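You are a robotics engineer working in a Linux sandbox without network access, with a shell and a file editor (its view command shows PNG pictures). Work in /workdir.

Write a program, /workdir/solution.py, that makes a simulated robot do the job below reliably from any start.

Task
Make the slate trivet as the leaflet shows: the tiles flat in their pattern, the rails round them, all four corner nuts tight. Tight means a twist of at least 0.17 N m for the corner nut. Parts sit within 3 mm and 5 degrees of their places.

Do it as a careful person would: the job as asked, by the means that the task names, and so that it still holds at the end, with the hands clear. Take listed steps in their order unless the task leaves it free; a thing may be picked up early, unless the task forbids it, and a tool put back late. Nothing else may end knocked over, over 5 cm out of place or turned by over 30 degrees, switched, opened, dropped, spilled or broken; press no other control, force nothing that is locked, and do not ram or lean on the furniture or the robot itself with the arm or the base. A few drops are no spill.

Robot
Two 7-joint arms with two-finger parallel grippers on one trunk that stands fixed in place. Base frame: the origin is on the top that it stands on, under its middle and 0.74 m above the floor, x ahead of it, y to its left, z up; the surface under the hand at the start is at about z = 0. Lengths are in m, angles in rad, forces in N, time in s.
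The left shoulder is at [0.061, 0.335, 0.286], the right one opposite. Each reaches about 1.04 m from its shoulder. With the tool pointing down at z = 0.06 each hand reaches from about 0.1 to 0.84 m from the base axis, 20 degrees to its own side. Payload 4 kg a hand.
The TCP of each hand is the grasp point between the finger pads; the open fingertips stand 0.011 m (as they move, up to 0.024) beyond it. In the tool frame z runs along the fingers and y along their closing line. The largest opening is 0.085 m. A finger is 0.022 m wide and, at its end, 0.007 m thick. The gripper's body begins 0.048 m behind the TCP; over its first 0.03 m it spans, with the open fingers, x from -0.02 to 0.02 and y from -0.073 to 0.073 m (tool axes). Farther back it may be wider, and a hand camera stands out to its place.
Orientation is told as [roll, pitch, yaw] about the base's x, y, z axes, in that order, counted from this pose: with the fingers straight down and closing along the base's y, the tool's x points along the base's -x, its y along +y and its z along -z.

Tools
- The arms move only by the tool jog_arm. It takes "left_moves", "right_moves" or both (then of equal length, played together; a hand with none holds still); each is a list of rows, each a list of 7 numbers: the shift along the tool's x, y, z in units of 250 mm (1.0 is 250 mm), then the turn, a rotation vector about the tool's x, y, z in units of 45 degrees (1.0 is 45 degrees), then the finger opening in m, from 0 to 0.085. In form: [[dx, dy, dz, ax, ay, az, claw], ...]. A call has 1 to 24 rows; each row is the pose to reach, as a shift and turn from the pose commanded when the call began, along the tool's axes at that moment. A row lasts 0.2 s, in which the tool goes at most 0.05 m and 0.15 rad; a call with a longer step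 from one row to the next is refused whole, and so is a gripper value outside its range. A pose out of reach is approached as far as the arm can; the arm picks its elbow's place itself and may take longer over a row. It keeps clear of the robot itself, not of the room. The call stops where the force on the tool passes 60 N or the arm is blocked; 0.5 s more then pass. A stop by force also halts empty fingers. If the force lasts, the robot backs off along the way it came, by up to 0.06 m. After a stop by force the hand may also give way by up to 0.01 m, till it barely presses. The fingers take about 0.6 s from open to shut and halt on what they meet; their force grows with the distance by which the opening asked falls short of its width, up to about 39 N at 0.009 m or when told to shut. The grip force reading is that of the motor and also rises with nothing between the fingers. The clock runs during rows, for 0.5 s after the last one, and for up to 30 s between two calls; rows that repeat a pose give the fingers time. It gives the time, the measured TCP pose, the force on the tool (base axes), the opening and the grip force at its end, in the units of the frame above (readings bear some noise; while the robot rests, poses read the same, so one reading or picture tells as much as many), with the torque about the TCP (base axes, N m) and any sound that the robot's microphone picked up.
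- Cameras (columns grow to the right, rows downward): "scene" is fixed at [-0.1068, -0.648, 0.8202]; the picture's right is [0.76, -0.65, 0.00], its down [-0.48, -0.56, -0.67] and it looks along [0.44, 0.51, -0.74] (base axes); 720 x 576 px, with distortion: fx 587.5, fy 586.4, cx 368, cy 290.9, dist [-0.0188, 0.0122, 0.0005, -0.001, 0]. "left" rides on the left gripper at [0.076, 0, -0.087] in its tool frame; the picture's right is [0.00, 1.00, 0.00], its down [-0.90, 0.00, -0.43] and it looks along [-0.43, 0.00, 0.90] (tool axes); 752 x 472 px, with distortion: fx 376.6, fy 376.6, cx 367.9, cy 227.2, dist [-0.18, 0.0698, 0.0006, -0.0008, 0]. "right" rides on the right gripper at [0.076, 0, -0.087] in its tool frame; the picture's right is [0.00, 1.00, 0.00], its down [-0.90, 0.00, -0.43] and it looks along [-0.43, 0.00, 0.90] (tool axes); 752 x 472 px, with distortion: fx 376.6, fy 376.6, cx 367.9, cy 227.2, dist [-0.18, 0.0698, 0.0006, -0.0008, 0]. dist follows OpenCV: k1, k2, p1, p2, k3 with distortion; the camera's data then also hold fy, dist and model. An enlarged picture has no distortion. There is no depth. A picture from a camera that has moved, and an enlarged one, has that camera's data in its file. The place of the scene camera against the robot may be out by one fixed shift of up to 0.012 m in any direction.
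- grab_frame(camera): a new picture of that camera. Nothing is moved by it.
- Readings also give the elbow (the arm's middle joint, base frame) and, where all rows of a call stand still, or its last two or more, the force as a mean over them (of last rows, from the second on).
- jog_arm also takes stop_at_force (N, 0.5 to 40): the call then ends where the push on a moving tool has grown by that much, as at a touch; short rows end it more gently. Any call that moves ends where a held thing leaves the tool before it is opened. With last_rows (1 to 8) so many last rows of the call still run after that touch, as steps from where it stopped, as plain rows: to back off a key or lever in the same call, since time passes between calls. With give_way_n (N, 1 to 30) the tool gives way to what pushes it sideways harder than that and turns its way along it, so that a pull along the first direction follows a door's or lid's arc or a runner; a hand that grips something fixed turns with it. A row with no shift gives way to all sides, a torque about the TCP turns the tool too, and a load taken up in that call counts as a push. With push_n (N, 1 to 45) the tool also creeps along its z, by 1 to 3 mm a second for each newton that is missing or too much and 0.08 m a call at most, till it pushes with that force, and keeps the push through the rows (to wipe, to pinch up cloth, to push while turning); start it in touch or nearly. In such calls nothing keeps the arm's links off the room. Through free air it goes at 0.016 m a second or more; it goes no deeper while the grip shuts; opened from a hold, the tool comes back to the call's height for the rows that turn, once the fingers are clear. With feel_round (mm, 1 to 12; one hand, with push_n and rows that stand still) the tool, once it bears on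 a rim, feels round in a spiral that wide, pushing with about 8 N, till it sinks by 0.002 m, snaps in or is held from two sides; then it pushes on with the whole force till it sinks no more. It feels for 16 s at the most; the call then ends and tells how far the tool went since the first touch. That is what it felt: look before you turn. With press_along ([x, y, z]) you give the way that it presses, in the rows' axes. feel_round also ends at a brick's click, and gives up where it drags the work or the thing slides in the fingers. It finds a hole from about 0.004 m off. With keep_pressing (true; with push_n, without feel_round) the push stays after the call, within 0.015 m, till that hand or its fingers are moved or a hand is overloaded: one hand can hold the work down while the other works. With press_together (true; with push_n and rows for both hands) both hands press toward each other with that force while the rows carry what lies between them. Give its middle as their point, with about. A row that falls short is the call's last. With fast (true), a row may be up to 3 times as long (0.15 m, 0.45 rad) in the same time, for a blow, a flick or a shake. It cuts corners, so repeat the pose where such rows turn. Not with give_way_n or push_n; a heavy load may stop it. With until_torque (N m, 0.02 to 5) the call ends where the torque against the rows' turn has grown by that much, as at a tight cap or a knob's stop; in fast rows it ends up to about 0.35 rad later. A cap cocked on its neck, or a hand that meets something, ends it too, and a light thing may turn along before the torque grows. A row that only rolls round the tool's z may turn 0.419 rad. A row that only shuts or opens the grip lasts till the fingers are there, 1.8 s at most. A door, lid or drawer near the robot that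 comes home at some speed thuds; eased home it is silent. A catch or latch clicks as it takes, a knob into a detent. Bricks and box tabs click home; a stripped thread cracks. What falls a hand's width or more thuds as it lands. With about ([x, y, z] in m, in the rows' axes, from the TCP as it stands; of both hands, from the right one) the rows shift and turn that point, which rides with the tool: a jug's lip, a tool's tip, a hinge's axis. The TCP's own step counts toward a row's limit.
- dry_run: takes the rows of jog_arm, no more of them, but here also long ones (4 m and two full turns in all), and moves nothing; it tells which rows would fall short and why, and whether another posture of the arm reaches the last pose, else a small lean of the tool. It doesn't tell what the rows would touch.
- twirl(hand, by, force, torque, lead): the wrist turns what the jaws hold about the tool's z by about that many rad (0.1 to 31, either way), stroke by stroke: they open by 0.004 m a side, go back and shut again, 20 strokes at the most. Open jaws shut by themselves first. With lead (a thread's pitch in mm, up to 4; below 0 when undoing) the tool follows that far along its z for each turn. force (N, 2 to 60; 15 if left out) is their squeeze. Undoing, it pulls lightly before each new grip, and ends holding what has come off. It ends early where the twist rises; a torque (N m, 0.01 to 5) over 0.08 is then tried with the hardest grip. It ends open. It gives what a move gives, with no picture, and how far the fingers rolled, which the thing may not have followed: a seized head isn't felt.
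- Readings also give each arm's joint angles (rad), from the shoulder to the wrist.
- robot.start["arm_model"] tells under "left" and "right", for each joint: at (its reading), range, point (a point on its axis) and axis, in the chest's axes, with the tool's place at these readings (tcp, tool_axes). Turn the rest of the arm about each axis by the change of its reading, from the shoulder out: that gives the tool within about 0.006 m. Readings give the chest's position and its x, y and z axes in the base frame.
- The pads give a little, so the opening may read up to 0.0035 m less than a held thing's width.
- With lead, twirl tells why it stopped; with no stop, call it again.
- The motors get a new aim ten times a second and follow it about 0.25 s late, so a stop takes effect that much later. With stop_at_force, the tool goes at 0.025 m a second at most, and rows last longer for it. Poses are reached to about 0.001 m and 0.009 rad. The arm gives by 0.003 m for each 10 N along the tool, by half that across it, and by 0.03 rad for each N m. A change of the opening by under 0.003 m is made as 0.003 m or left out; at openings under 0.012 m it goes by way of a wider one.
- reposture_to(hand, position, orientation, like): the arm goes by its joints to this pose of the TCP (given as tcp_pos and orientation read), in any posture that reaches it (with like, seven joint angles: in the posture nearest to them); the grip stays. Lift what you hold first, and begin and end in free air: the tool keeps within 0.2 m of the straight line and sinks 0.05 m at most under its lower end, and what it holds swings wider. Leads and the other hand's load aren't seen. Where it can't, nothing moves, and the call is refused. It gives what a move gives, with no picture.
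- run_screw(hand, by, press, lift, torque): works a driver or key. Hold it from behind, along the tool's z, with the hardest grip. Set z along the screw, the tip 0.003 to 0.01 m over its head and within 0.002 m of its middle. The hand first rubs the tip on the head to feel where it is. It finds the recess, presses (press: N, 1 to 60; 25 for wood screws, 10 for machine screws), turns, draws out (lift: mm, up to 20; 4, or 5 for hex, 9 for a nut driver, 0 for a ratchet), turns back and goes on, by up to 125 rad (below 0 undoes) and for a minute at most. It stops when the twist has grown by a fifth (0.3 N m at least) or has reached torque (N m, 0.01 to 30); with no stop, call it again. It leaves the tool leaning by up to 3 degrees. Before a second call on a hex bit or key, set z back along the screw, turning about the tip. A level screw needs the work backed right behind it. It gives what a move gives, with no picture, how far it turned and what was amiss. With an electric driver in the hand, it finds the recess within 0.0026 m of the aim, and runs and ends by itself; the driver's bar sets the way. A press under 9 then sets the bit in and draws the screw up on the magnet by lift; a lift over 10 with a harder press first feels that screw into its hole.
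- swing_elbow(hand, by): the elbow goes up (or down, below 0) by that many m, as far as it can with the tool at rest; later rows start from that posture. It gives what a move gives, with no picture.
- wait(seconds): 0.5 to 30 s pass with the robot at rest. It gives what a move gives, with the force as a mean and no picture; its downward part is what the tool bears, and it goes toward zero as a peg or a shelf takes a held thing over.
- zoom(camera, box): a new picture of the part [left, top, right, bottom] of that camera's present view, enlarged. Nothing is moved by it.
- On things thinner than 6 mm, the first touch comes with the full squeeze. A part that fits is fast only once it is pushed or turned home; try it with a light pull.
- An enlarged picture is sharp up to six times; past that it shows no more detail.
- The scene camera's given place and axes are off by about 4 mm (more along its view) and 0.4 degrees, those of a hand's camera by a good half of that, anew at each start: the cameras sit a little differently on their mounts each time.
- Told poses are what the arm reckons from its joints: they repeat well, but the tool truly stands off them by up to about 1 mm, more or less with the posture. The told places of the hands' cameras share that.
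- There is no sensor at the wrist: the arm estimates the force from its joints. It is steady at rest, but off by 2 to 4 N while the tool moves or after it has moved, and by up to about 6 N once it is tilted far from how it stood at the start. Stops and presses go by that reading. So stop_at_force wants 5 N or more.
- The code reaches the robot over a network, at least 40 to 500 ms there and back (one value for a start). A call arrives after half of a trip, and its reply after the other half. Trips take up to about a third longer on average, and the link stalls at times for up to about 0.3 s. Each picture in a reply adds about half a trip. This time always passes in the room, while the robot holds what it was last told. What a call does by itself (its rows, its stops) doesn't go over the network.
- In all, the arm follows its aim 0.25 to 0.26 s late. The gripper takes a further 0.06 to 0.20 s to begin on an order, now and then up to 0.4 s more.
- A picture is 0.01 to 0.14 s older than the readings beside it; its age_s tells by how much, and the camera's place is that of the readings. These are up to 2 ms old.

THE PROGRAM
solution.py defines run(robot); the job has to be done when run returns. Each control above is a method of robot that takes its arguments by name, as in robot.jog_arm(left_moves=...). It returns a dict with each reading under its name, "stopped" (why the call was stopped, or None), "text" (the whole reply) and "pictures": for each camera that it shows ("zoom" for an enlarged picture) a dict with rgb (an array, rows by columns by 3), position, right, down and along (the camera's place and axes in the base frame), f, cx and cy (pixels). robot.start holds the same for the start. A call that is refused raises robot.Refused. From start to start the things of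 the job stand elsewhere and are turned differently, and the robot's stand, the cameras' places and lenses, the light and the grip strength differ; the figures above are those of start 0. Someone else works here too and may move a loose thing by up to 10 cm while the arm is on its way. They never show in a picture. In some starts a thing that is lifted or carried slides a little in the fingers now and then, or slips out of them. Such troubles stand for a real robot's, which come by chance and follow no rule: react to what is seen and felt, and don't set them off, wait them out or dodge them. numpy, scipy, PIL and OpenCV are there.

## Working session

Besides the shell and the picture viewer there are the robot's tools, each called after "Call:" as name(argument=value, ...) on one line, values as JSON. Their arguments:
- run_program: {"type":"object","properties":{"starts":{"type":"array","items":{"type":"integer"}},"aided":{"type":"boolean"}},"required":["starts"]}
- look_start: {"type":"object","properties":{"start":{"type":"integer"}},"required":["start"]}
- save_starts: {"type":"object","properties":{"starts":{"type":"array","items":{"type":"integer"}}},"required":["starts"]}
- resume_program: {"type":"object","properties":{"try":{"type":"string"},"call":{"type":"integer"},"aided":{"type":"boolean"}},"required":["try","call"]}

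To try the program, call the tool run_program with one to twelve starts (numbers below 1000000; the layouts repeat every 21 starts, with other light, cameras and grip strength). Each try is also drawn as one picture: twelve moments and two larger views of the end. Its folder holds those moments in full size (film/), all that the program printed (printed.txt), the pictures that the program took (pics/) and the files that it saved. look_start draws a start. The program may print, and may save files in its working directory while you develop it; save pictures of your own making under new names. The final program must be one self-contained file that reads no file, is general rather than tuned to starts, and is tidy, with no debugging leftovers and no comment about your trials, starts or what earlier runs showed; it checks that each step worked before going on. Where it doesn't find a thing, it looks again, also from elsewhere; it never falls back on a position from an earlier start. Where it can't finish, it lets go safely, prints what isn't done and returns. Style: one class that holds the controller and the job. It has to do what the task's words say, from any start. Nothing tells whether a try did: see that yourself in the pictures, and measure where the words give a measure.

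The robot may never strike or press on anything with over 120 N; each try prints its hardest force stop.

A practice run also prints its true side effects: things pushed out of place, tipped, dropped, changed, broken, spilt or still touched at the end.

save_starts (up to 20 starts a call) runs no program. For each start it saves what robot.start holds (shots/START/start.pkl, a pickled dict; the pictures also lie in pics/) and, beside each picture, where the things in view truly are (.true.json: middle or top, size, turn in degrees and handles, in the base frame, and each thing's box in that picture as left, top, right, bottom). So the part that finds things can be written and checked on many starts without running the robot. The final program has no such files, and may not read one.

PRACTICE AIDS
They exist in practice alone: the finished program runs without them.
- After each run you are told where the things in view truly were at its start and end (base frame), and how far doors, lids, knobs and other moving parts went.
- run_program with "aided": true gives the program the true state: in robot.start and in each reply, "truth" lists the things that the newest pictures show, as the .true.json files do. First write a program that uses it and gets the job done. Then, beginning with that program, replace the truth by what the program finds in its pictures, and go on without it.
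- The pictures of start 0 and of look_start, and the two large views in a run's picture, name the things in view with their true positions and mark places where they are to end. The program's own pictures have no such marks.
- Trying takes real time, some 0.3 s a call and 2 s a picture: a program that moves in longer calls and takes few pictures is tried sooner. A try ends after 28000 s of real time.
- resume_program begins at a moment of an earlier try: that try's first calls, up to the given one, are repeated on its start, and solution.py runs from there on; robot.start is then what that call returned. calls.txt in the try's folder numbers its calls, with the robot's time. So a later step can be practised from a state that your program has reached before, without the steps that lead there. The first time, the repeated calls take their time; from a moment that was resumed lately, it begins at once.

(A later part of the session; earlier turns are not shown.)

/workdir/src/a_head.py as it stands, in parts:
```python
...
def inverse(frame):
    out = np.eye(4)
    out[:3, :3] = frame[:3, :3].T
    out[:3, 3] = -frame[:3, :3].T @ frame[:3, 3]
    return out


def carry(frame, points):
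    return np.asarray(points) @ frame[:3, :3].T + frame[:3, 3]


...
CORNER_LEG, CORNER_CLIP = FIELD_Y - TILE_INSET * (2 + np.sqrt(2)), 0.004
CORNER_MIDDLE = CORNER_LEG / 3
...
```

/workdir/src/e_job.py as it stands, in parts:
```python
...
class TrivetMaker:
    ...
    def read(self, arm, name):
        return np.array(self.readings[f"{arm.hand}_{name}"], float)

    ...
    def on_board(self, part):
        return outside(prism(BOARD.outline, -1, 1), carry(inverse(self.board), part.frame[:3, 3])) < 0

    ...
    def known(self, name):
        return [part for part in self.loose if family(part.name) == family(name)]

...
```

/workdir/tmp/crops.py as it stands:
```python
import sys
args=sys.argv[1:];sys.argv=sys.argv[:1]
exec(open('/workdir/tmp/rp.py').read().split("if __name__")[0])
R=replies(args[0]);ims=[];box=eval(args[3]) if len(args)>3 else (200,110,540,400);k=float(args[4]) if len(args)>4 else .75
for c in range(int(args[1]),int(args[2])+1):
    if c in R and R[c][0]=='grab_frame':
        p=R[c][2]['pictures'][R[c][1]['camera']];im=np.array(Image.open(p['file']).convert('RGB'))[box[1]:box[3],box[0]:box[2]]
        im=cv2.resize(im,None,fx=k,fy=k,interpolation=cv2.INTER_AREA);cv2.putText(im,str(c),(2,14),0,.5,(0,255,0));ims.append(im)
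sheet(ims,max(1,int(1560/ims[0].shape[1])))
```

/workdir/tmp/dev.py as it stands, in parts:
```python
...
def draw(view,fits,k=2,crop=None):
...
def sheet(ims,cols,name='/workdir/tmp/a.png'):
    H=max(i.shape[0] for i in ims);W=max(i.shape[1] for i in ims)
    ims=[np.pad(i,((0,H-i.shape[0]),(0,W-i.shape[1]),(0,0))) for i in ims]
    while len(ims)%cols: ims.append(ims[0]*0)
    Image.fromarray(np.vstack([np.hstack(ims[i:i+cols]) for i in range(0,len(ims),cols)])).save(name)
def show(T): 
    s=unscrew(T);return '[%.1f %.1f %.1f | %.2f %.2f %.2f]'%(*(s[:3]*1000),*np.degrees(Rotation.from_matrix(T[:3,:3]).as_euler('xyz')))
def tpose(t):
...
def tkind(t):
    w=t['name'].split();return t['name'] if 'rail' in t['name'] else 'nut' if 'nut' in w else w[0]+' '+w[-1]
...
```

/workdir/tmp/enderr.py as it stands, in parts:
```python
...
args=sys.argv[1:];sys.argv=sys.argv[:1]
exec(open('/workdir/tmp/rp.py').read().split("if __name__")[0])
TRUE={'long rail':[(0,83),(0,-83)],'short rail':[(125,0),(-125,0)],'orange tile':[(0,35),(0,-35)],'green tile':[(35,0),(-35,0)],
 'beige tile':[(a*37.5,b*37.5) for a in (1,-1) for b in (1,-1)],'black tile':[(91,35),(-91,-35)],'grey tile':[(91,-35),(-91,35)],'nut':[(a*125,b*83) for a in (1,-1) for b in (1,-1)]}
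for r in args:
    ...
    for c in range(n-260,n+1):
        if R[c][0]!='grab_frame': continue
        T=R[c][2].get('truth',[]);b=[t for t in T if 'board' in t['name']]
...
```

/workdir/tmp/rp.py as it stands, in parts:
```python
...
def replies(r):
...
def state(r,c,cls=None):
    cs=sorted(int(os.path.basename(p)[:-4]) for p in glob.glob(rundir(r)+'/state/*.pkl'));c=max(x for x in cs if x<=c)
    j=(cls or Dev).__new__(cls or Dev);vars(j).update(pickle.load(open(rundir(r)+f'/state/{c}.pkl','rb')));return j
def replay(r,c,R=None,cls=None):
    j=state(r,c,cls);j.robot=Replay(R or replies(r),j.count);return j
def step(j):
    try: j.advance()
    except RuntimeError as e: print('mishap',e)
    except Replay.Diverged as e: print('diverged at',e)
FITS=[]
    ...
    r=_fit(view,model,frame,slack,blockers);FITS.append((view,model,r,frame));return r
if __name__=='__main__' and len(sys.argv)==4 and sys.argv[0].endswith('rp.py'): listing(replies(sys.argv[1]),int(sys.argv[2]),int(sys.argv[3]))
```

```bash
cd /workdir && python tmp/rp.py 36_83 366 411 | cut -c1-170; python tmp/crops.py 36_83 374 411 "(0,0,752,472)" 0.5
```

```text
366 505.1 grab r 0  [417.3 -125.1 140.1 | 0.11 0.00 -155.67] op 0.0853 gf 0 F [ 2.3 -1.1 -2.4] Tz 0.03  ['408_right.png']
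367 507.6 jog_ r 6  [553.1 -268.4 101.7 | -0.40 0.00 -139.57] op 0.0565 gf 0 F [ 0.6  0.9 -1.2] Tz 0.12  
368 507.6 grab r 0  [553.1 -268.4 101.7 | -0.40 0.00 -139.57] op 0.0565 gf 0 F [ 0.6  0.9 -1.2] Tz 0.12  ['410_right.png']
369 508.8 jog_ r 2  [553.1 -266.7 53.6 | -0.29 -0.11 -139.63] op 0.0424 gf 0 F [ 0.3 -0.6 -1.4] Tz 0.12  
370 510.4 jog_ r 5 {'stop_at_force': 8} [553.1 -266.4 31.1 | -0.29 -0.00 -139.63] op 0.0424 gf 0 F [0.7 0.5 0.1] Tz 0.16  
371 511.4 jog_ r 1  [553.2 -266.4 31.3 | -0.17 0.00 -139.63] op 0.0260 gf 28 F [0.8 0.5 0.1] Tz 0.14  
372 512.8 jog_ r 4  [523.2 -205.6 95.2 | 0.40 0.00 -139.69] op 0.0260 gf 28 F [-0.7  0.4 -1.6] Tz 0.01  
373 512.8 grab r 0  [523.2 -205.6 95.2 | 0.40 0.00 -139.69] op 0.0260 gf 28 F [-0.7  0.4 -1.6] Tz 0.01  ['415_right.png']
374 513.9 jog_ r 1  [523.1 -206.3 84.4 | 0.17 -0.17 -140.20] op 0.0260 gf 28 F [ 0.6  0.1 -0.4] Tz 0.00  
375 514.9 jog_ r 2  [523.6 -204.3 84.3 | 0.11 -0.17 -140.20] op 0.0260 gf 28 F [ 2.1  2.  -0.5] Tz 0.00  
376 515.9 jog_ r 2  [523.8 -205.0 84.4 | 0.40 -0.52 -139.92] op 0.0260 gf 28 F [ 1.5 -0.3 -2.1] Tz -0.07  
377 515.9 grab r 0  [523.8 -205.0 84.4 | 0.40 -0.52 -139.92] op 0.0260 gf 28 F [ 1.5 -0.3 -2.1] Tz -0.07  ['419_right.png']
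378 516.9 jog_ r 2  [524.1 -205.2 84.9 | 0.40 -0.40 -139.92] op 0.0260 gf 28 F [ 0.9 -0.4  0.3] Tz -0.01  
379 516.9 grab r 0  [524.1 -205.2 84.9 | 0.40 -0.40 -139.92] op 0.0260 gf 28 F [ 0.9 -0.4  0.3] Tz -0.01  ['421_right.png']
380 518.8 jog_ r 6 {'stop_at_force': 8} [524.2 -205.2 59.3 | 0.29 -0.29 -139.92] op 0.0260 gf 28 F [0.4 1.  4.9] Tz 0.02  
381 535.6 jog_ r 2 {'push_n': 8, 'feel_round': 2} [525.1 -205.5 55.8 | -0.29 -0.23 -139.11] op 0.0260 gf 28 F [-4.1  1.1  5.7] Tz -0.20  
382 537.0 jog_ r 1  [525.0 -205.5 55.7 | -0.29 -0.23 -139.11] op 0.0328 gf 0 F [-0.9 -0.4 -1.5] Tz 0.07  
383 538.1 jog_ r 2  [524.8 -207.1 122.7 | 0.11 -0.40 -139.69] op 0.0328 gf 0 F [-0.2  0.1 -1.2] Tz -0.01  
384 538.1 grab r 0  [524.8 -207.1 122.7 | 0.11 -0.40 -139.69] op 0.0328 gf 0 F [-0.2  0.1 -1.2] Tz -0.01  ['427_right.png']
385 539.4 jog_ r 2  [517.0 -212.8 69.2 | 0.40 -0.11 -139.69] op 0.0141 gf 0 F [ 0.1  0.3 -0.2] Tz 0.00  
386 541.0 jog_ r 5 {'stop_at_force': 12} [516.4 -213.2 60.4 | 0.29 -0.17 -139.57] op 0.0141 gf 1 F [ 0.5 -1.7  1.3] Tz 0.03 stopped in row 5 (right hand): the force on th
387 542.0 jog_ r 2  [491.1 -234.5 99.2 | 0.52 0.11 -139.63] op 0.0141 gf 0 F [ 1.   0.4 -1.2] Tz 0.01  
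388 542.0 grab r 0  [491.1 -234.5 99.2 | 0.52 0.11 -139.63] op 0.0141 gf 0 F [ 1.   0.4 -1.2] Tz 0.01  ['431_right.png']
389 544.0 jog_ r 2  [444.8 -274.3 97.8 | 0.00 0.11 -139.80] op 0.0141 gf 0 F [ 2.   1.2 -2.9] Tz 0.01  
390 544.0 grab r 0  [444.8 -274.3 97.8 | 0.00 0.11 -139.80] op 0.0141 gf 0 F [ 2.   1.2 -2.9] Tz 0.01  ['433_right.png']
391 545.2 wait r 0 {'seconds': 0.5} [445.1 -274.1 97.6 | 0.00 0.00 -139.80] op 0.0141 gf 0 F [ 2.   1.2 -2.8] Tz 0.02  
392 547.0 repo l 0  [433.1 4.2 370.6 | 0.00 -0.17 162.38] op 0.0300 gf 0 F [-1.1 -0.5 -1.6] Tz 0.04  
393 548.5 jog_ r 4  [517.7 -213.2 69.9 | 0.00 -0.11 -139.69] op 0.0141 gf 0 F [ 0.7  0.1 -0.7] Tz 0.04  
394 550.1 jog_ r 5 {'stop_at_force': 12} [517.4 -213.4 60.4 | 0.00 0.00 -139.69] op 0.0141 gf 0 F [-0.8  0.5  1.6] Tz 0.04 stopped in row 5 (right hand): the force on the
395 551.2 jog_ r 2  [490.2 -235.9 97.6 | 0.00 0.11 -139.69] op 0.0141 gf 0 F [ 0.4  0.9 -0.4] Tz -0.03  
396 551.2 grab r 0  [490.2 -235.9 97.6 | 0.00 0.11 -139.69] op 0.0141 gf 0 F [ 0.4  0.9 -0.4] Tz -0.03  ['439_right.png']
397 552.9 jog_ r 1  [490.3 -235.7 97.6 | 0.00 0.00 -139.69] op 0.0141 gf 0 F [ 1.2  0.4 -0.5] Tz -0.03  
398 552.9 grab r 0  [490.3 -235.7 97.6 | 0.00 0.00 -139.69] op 0.0141 gf 0 F [ 1.2  0.4 -0.5] Tz -0.03  ['441_right.png']
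399 554.2 wait r 0 {'seconds': 0.5} [490.3 -235.7 97.6 | 0.00 0.00 -139.69] op 0.0141 gf 0 F [ 1.2  0.4 -0.5] Tz -0.03  
400 555.2 jog_ r 2  [516.9 -213.7 69.9 | 0.00 -0.11 -139.69] op 0.0141 gf 0 F [-0.1 -0.4 -1.1] Tz -0.02  
401 556.8 jog_ r 5 {'stop_at_force': 12} [516.4 -214.0 60.5 | 0.00 0.00 -139.69] op 0.0141 gf 0 F [0.1 0.7 0.6] Tz -0.03 stopped in row 5 (right hand): the force on the t
402 557.8 jog_ r 2  [490.0 -235.5 97.8 | 0.00 0.23 -139.69] op 0.0141 gf 0 F [ 0.7 -0.1 -1.7] Tz 0.02  
403 557.8 grab r 0  [490.0 -235.5 97.8 | 0.00 0.23 -139.69] op 0.0141 gf 0 F [ 0.7 -0.1 -1.7] Tz 0.02  ['446_right.png']
404 559.9 jog_ r 3  [543.1 -202.6 97.6 | 0.00 -0.06 -124.79] op 0.0141 gf 0 F [-0.4 -0.3 -2.3] Tz 0.05  
405 559.9 grab r 0  [543.1 -202.6 97.6 | 0.00 -0.06 -124.79] op 0.0141 gf 0 F [-0.4 -0.3 -2.3] Tz 0.05  ['448_right.png']
406 561.1 wait r 0 {'seconds': 0.5} [542.7 -202.6 97.7 | 0.00 0.00 -124.90] op 0.0141 gf 0 F [ 0.   0.  -1.2] Tz 0.07  
407 563.8 jog_ r 10  [516.0 -212.9 70.0 | -0.06 0.00 -65.09] op 0.0141 gf 0 F [ 0.9  0.8 -1. ] Tz 0.12  
408 565.4 jog_ r 5 {'stop_at_force': 12} [516.3 -213.9 60.3 | -0.11 0.00 -65.20] op 0.0141 gf 0 F [0.8 1.2 0.5] Tz 0.04 stopped in row 5 (right hand): the force on the to
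409 566.4 jog_ r 2  [530.5 -245.7 99.8 | 0.17 -0.00 -65.09] op 0.0141 gf 0 F [-0.4  0.6 -1.1] Tz -0.01  
410 566.4 grab r 0  [530.5 -245.7 99.8 | 0.17 -0.00 -65.09] op 0.0141 gf 0 F [-0.4  0.6 -1.1] Tz -0.01  ['454_right.png']
411 568.8 jog_ l 7  [300.4 195.4 263.5 | 0.11 -0.11 174.29] op 0.0300 gf 0 F [ 0.2 -0.7 -0.2] Tz -0.07  
```

View /workdir/tmp/a.png

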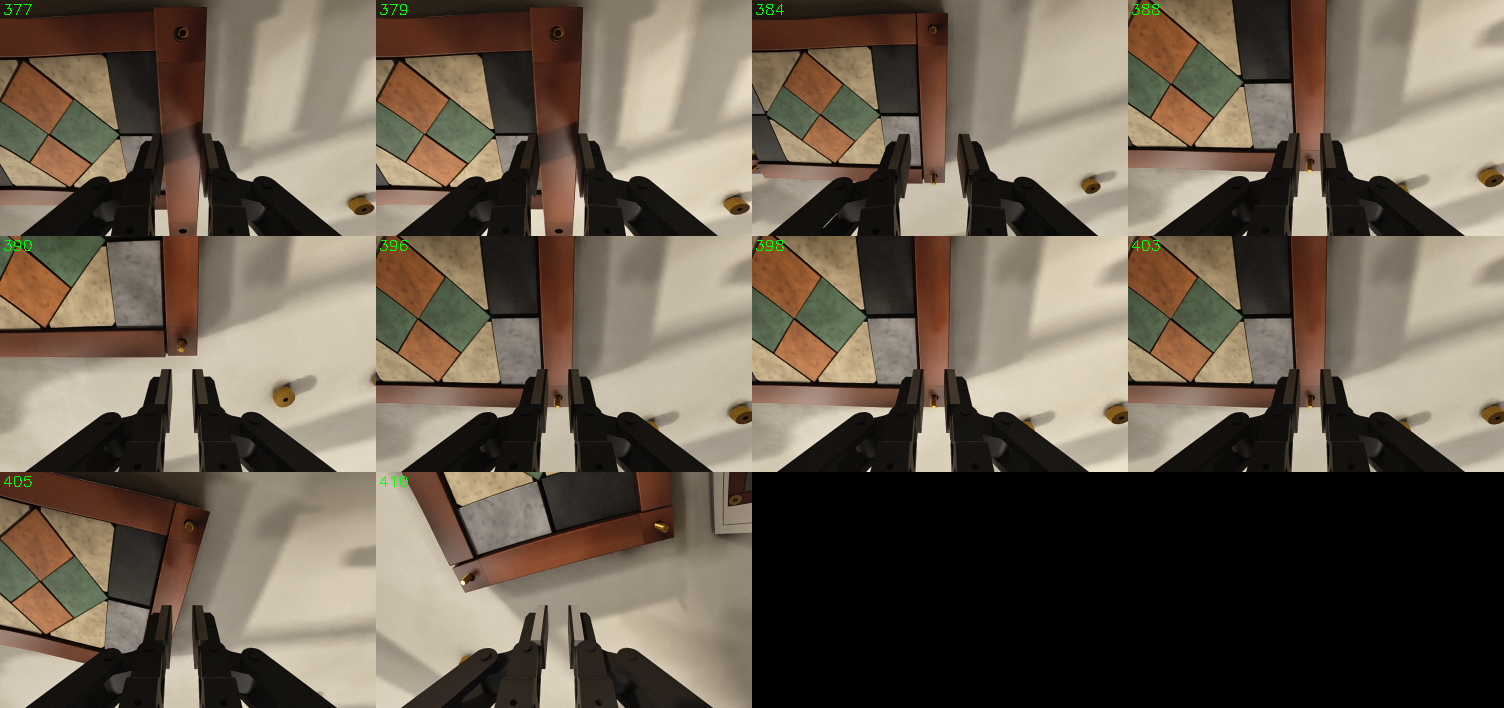

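```bash
cd /workdir && cat > tmp/t1.py <<'P'
import sys
sys.argv=sys.argv[:1]
exec(open('/workdir/tmp/rp.py').read().split("if __name__")[0])
for c in (384,388,391,396,399,403,406):
    j=state('36_83',c)
    for p in j.known('short rail'):
        if j.on_board(p): print(c,j.count,show(inverse(j.board)@p.frame),p.pressed,show(j.board))
j=replay('36_83',384);FITS.clear();step(j)
for v,m,r,f in FITS: print(len(m.edges),show(inverse(j.board)@f),show(inverse(j.board)@r.frame),'%.2f %.2f %.2f'%(r.share,r.support,r.whole),r.seen)
sheet([draw(FITS[0][0],[FITS[0][2]],1),draw(FITS[-1][0],[FITS[-2][2]],1),draw(FITS[-1][0],[FITS[-1][2]],1)],2)
P
python tmp/t1.py
```

```text
384 384 [-125.9 -1.1 0.0 | 0.00 -0.00 -89.53] False [435.1 -116.9 19.0 | 0.03 0.10 130.19]
388 388 [-127.7 -0.4 -0.0 | -0.00 -0.00 -89.59] True [434.1 -116.2 17.6 | 0.22 0.13 130.23]
391 388 [-127.7 -0.4 -0.0 | -0.00 -0.00 -89.59] True [434.1 -116.2 17.6 | 0.22 0.13 130.23]
396 396 [-127.8 -0.5 -0.0 | -0.00 0.00 -89.64] True [433.9 -116.3 17.6 | 0.24 0.11 130.27]
399 399 [-127.8 -0.5 -0.0 | -0.00 0.00 -89.63] False [434.0 -116.3 17.5 | 0.25 0.10 130.25]
403 403 [-127.7 -0.5 -0.0 | -0.00 0.00 -89.59] True [434.1 -116.3 17.6 | 0.24 0.14 130.23]
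406 406 [-126.5 0.7 0.0 | 0.00 0.00 -89.58] False [434.5 -116.7 18.6 | -0.15 0.18 130.33]
1602 [-1.2 -0.3 2.4 | -0.22 -0.13 -0.04] [0.0 0.0 0.0 | 0.00 0.00 0.00] 0.88 0.67 0.41 187
160 [-125.9 -1.1 0.0 | 0.00 0.00 -89.53] [-127.7 -0.4 -0.0 | -0.00 -0.00 -89.59] 1.00 0.74 0.42 35
160 [-125.9 -1.1 0.0 | 0.00 0.00 -89.53] [-127.7 -0.4 -0.0 | -0.00 -0.00 -89.59] 1.00 0.74 0.42 35
```

View /workdir/tmp/a.png

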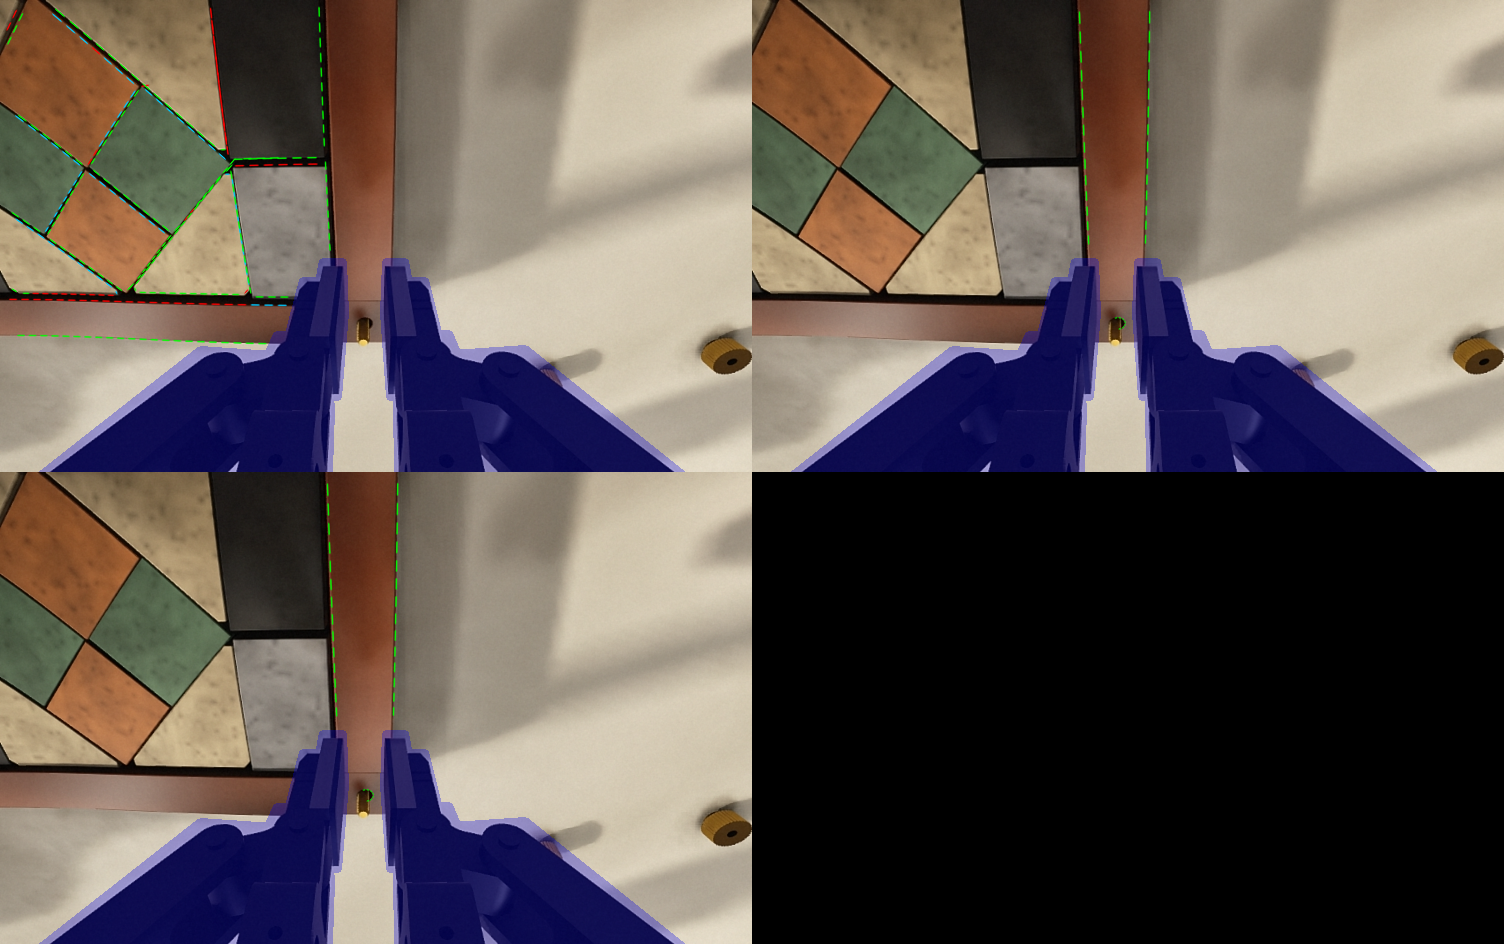

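```bash
cd /workdir && cat > tmp/enderr2.py <<'P'
import sys
args=sys.argv[1:];sys.argv=sys.argv[:1]
exec(open('/workdir/tmp/rp.py').read().split("if __name__")[0])
TRUE={'long rail':[(0,83),(0,-83)],'short rail':[(125,0),(-125,0)],'orange tile':[(0,35),(0,-35)],'green tile':[(35,0),(-35,0)],
 'beige tile':[(a*37.5,b*37.5) for a in (1,-1) for b in (1,-1)],'black tile':[(91,35),(-91,-35)],'grey tile':[(91,-35),(-91,35)],'nut':[(a*125,b*83) for a in (1,-1) for b in (1,-1)]}
D=[]
for r in args:
    R=replies(r);n=max(R);j=replay(r,n,R);j.say=lambda t:None;step(j);FITS.clear();acc={}
    for c in range(n-260,n+1):
        if R[c][0]!='grab_frame': continue
        for t in R[c][2].get('truth',[]):
            if 'board' in t['name'] or t['centre'][2]<0.02: continue
            p=carry(inverse(j.board),t['centre'])*1000;k=tkind(t)
            s=min(TRUE[k],key=lambda s:np.hypot(*(p[:2]-s)));acc[k,s]=p[:2]-s
    fix=[(k,s) for k,s in acc if k=='nut' or 'rail' in k]
    S=np.array([s for k,s in fix],float);E=np.array([acc[x] for x in fix])
    A=np.vstack([np.c_[np.ones(len(S)),0*S[:,0],-S[:,1]],np.c_[0*S[:,0],np.ones(len(S)),S[:,0]]]);x=np.linalg.lstsq(A,np.r_[E[:,0],E[:,1]],rcond=None)[0]
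    print(r,'board error',x[:2].round(1),np.degrees(x[2]).round(2))
    for seat in j.seats:
        if seat.laid is None: continue
        c=-(CORNER_MIDDLE-(CORNER_LEG-CORNER_CLIP)/2)*(seat.name=='beige tile')
        p=carry(seat.laid,(c,c,0))[:2]*1000;s=min(TRUE[seat.name],key=lambda s:np.hypot(*(p-s)));m=p-s
        e=acc[seat.name,s]-x[:2]-x[2]*np.array([-s[1],s[0]]) if (seat.name,s) in acc else np.full(2,np.nan)
        if 'rail' in seat.name or np.hypot(*m)>1.5 or np.hypot(*e)>1.5: print('    ',seat.name,s,'measured',m.round(1),'true',e.round(1))
        if 'tile' in seat.name: D.append(m-e)
D=np.array(D);print(np.nanstd(D,0),np.nanmax(np.abs(D),0))
P
python tmp/enderr2.py 36_54 36_57 36_42 36_44 36_69 36_83 36_74
```

```text
36_54 board error [-0.2  0.1] 0.04
     long rail (0, 83) measured [-0.1  0.6] true [-0.2  0.3]
     long rail (0, -83) measured [-0.1 -0.6] true [ 0.2 -0.8]
     black tile (91, 35) measured [-1.5  0.3] true [nan nan]
     black tile (-91, -35) measured [ 0.9 -0.3] true [1.7 0.1]
     short rail (125, 0) measured [ 0.1 -0.2] true [0.  0.1]
     short rail (-125, 0) measured [-0.5  0.8] true [-0.   0.4]
36_57 board error [0.9 0.8] 0.33
     long rail (0, 83) measured [0.7 0.3] true [0.3 0.5]
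     long rail (0, -83) measured [ 0.1 -0.4] true [ 0.2 -0.5]
     green tile (35, 0) measured [-0.3  0. ] true [-1.8 -0.1]
     beige tile (37.5, 37.5) measured [-0.1  0.2] true [-1.7  0.4]
     beige tile (37.5, -37.5) measured [-0.6 -0.1] true [-1.8  0.4]
     black tile (91, 35) measured [0.5 1.5] true [-1.2  0.6]
     short rail (125, 0) measured [ 1.1 -1. ] true [ 0.3 -0. ]
     short rail (-125, 0) measured [-0.7  0. ] true [-0.8 -0. ]
36_42 board error [1.  0.6] -0.06
     long rail (0, 83) measured [-0.1  0.8] true [-0.4  0.8]
     long rail (0, -83) measured [ 1.  -0.5] true [ 0.9 -0.3]
     beige tile (37.5, -37.5) measured [-0.8 -0.7] true [-1.6 -0.2]
     black tile (91, 35) measured [-2.  1.] true [nan nan]
     black tile (-91, -35) measured [ 1.8 -0. ] true [ 0.7 -0.3]
     grey tile (91, -35) measured [-1.1  0.2] true [-2.1  0.6]
     short rail (125, 0) measured [1.1 0.2] true [ 0.4 -0.7]
     short rail (-125, 0) measured [-0.4 -0.2] true [-0.9  0.2]
36_44 board error [ 0.1 -0.3] 0.16
     long rail (0, 83) measured [0.1 0.8] true [-0.2  0.6]
     long rail (0, -83) measured [-0.3 -0.5] true [-0.5 -0.6]
     black tile (91, 35) measured [-1.4  0.8] true [-0.8 -0.3]
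     black tile (-91, -35) measured [ 1.5 -0.8] true [ 1.2 -0.7]
     short rail (125, 0) measured [0.7 0.2] true [-0.2  0.3]
     short rail (-125, 0) measured [-0.2 -0.9] true [ 0.5 -0.3]
36_69 board error [0.3 0.1] 0.23
     long rail (0, 83) measured [0.1 0.6] true [-0.4  0.8]
     long rail (0, -83) measured [ 1.1 -0.6] true [ 0.9 -0.2]
     green tile (-35, 0) measured [0.9 0.8] true [1.2 1.1]
     black tile (-91, -35) measured [ 2.1 -1.2] true [nan nan]
     short rail (125, 0) measured [ 0.7 -0.6] true [ 0.3 -0.7]
     short rail (-125, 0) measured [-1.  -0.2] true [-0.8  0.2]
36_83 board error [-0.4 -0.7] -0.08
     long rail (0, 83) measured [-0.4  1.1] true [-0.   0.9]
     long rail (0, -83) measured [-1.4 -0.8] true [-0.3 -0.6]
     beige tile (37.5, 37.5) measured [-0.4  1. ] true [-1.1  1.2]
     black tile (-91, -35) measured [ 1.3 -1.3] true [ 1.5 -0.6]
     grey tile (-91, 35) measured [0.9 1.1] true [1.2 1.7]
     short rail (125, 0) measured [0.9 0.6] true [ 0.4 -0.1]
     short rail (-125, 0) measured [-0.8 -0.8] true [-0.  -0.3]
36_74 board error [-0.3 -0.6] 0.04
     long rail (0, 83) measured [-1.3  0.9] true [-0.2  1.2]
     long rail (0, -83) measured [-0.9 -0.4] true [ 0.2 -0.5]
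     black tile (91, 35) measured [-2.1  1.9] true [-1.3  1.4]
     black tile (-91, -35) measured [ 1.9 -1.4] true [ 1.3 -0.7]
     grey tile (91, -35) measured [-0.2  0.8] true [-0.8  1.3]
     grey tile (-91, 35) measured [ 0.8 -0.2] true [1.6 0.1]
     short rail (125, 0) measured [ 0.3 -0.8] true [-0.1 -0.5]
     short rail (-125, 0) measured [-1.1 -0.3] true [ 0.1 -0.2]
[0.5751 0.423 ] [1.816  1.1065]
```

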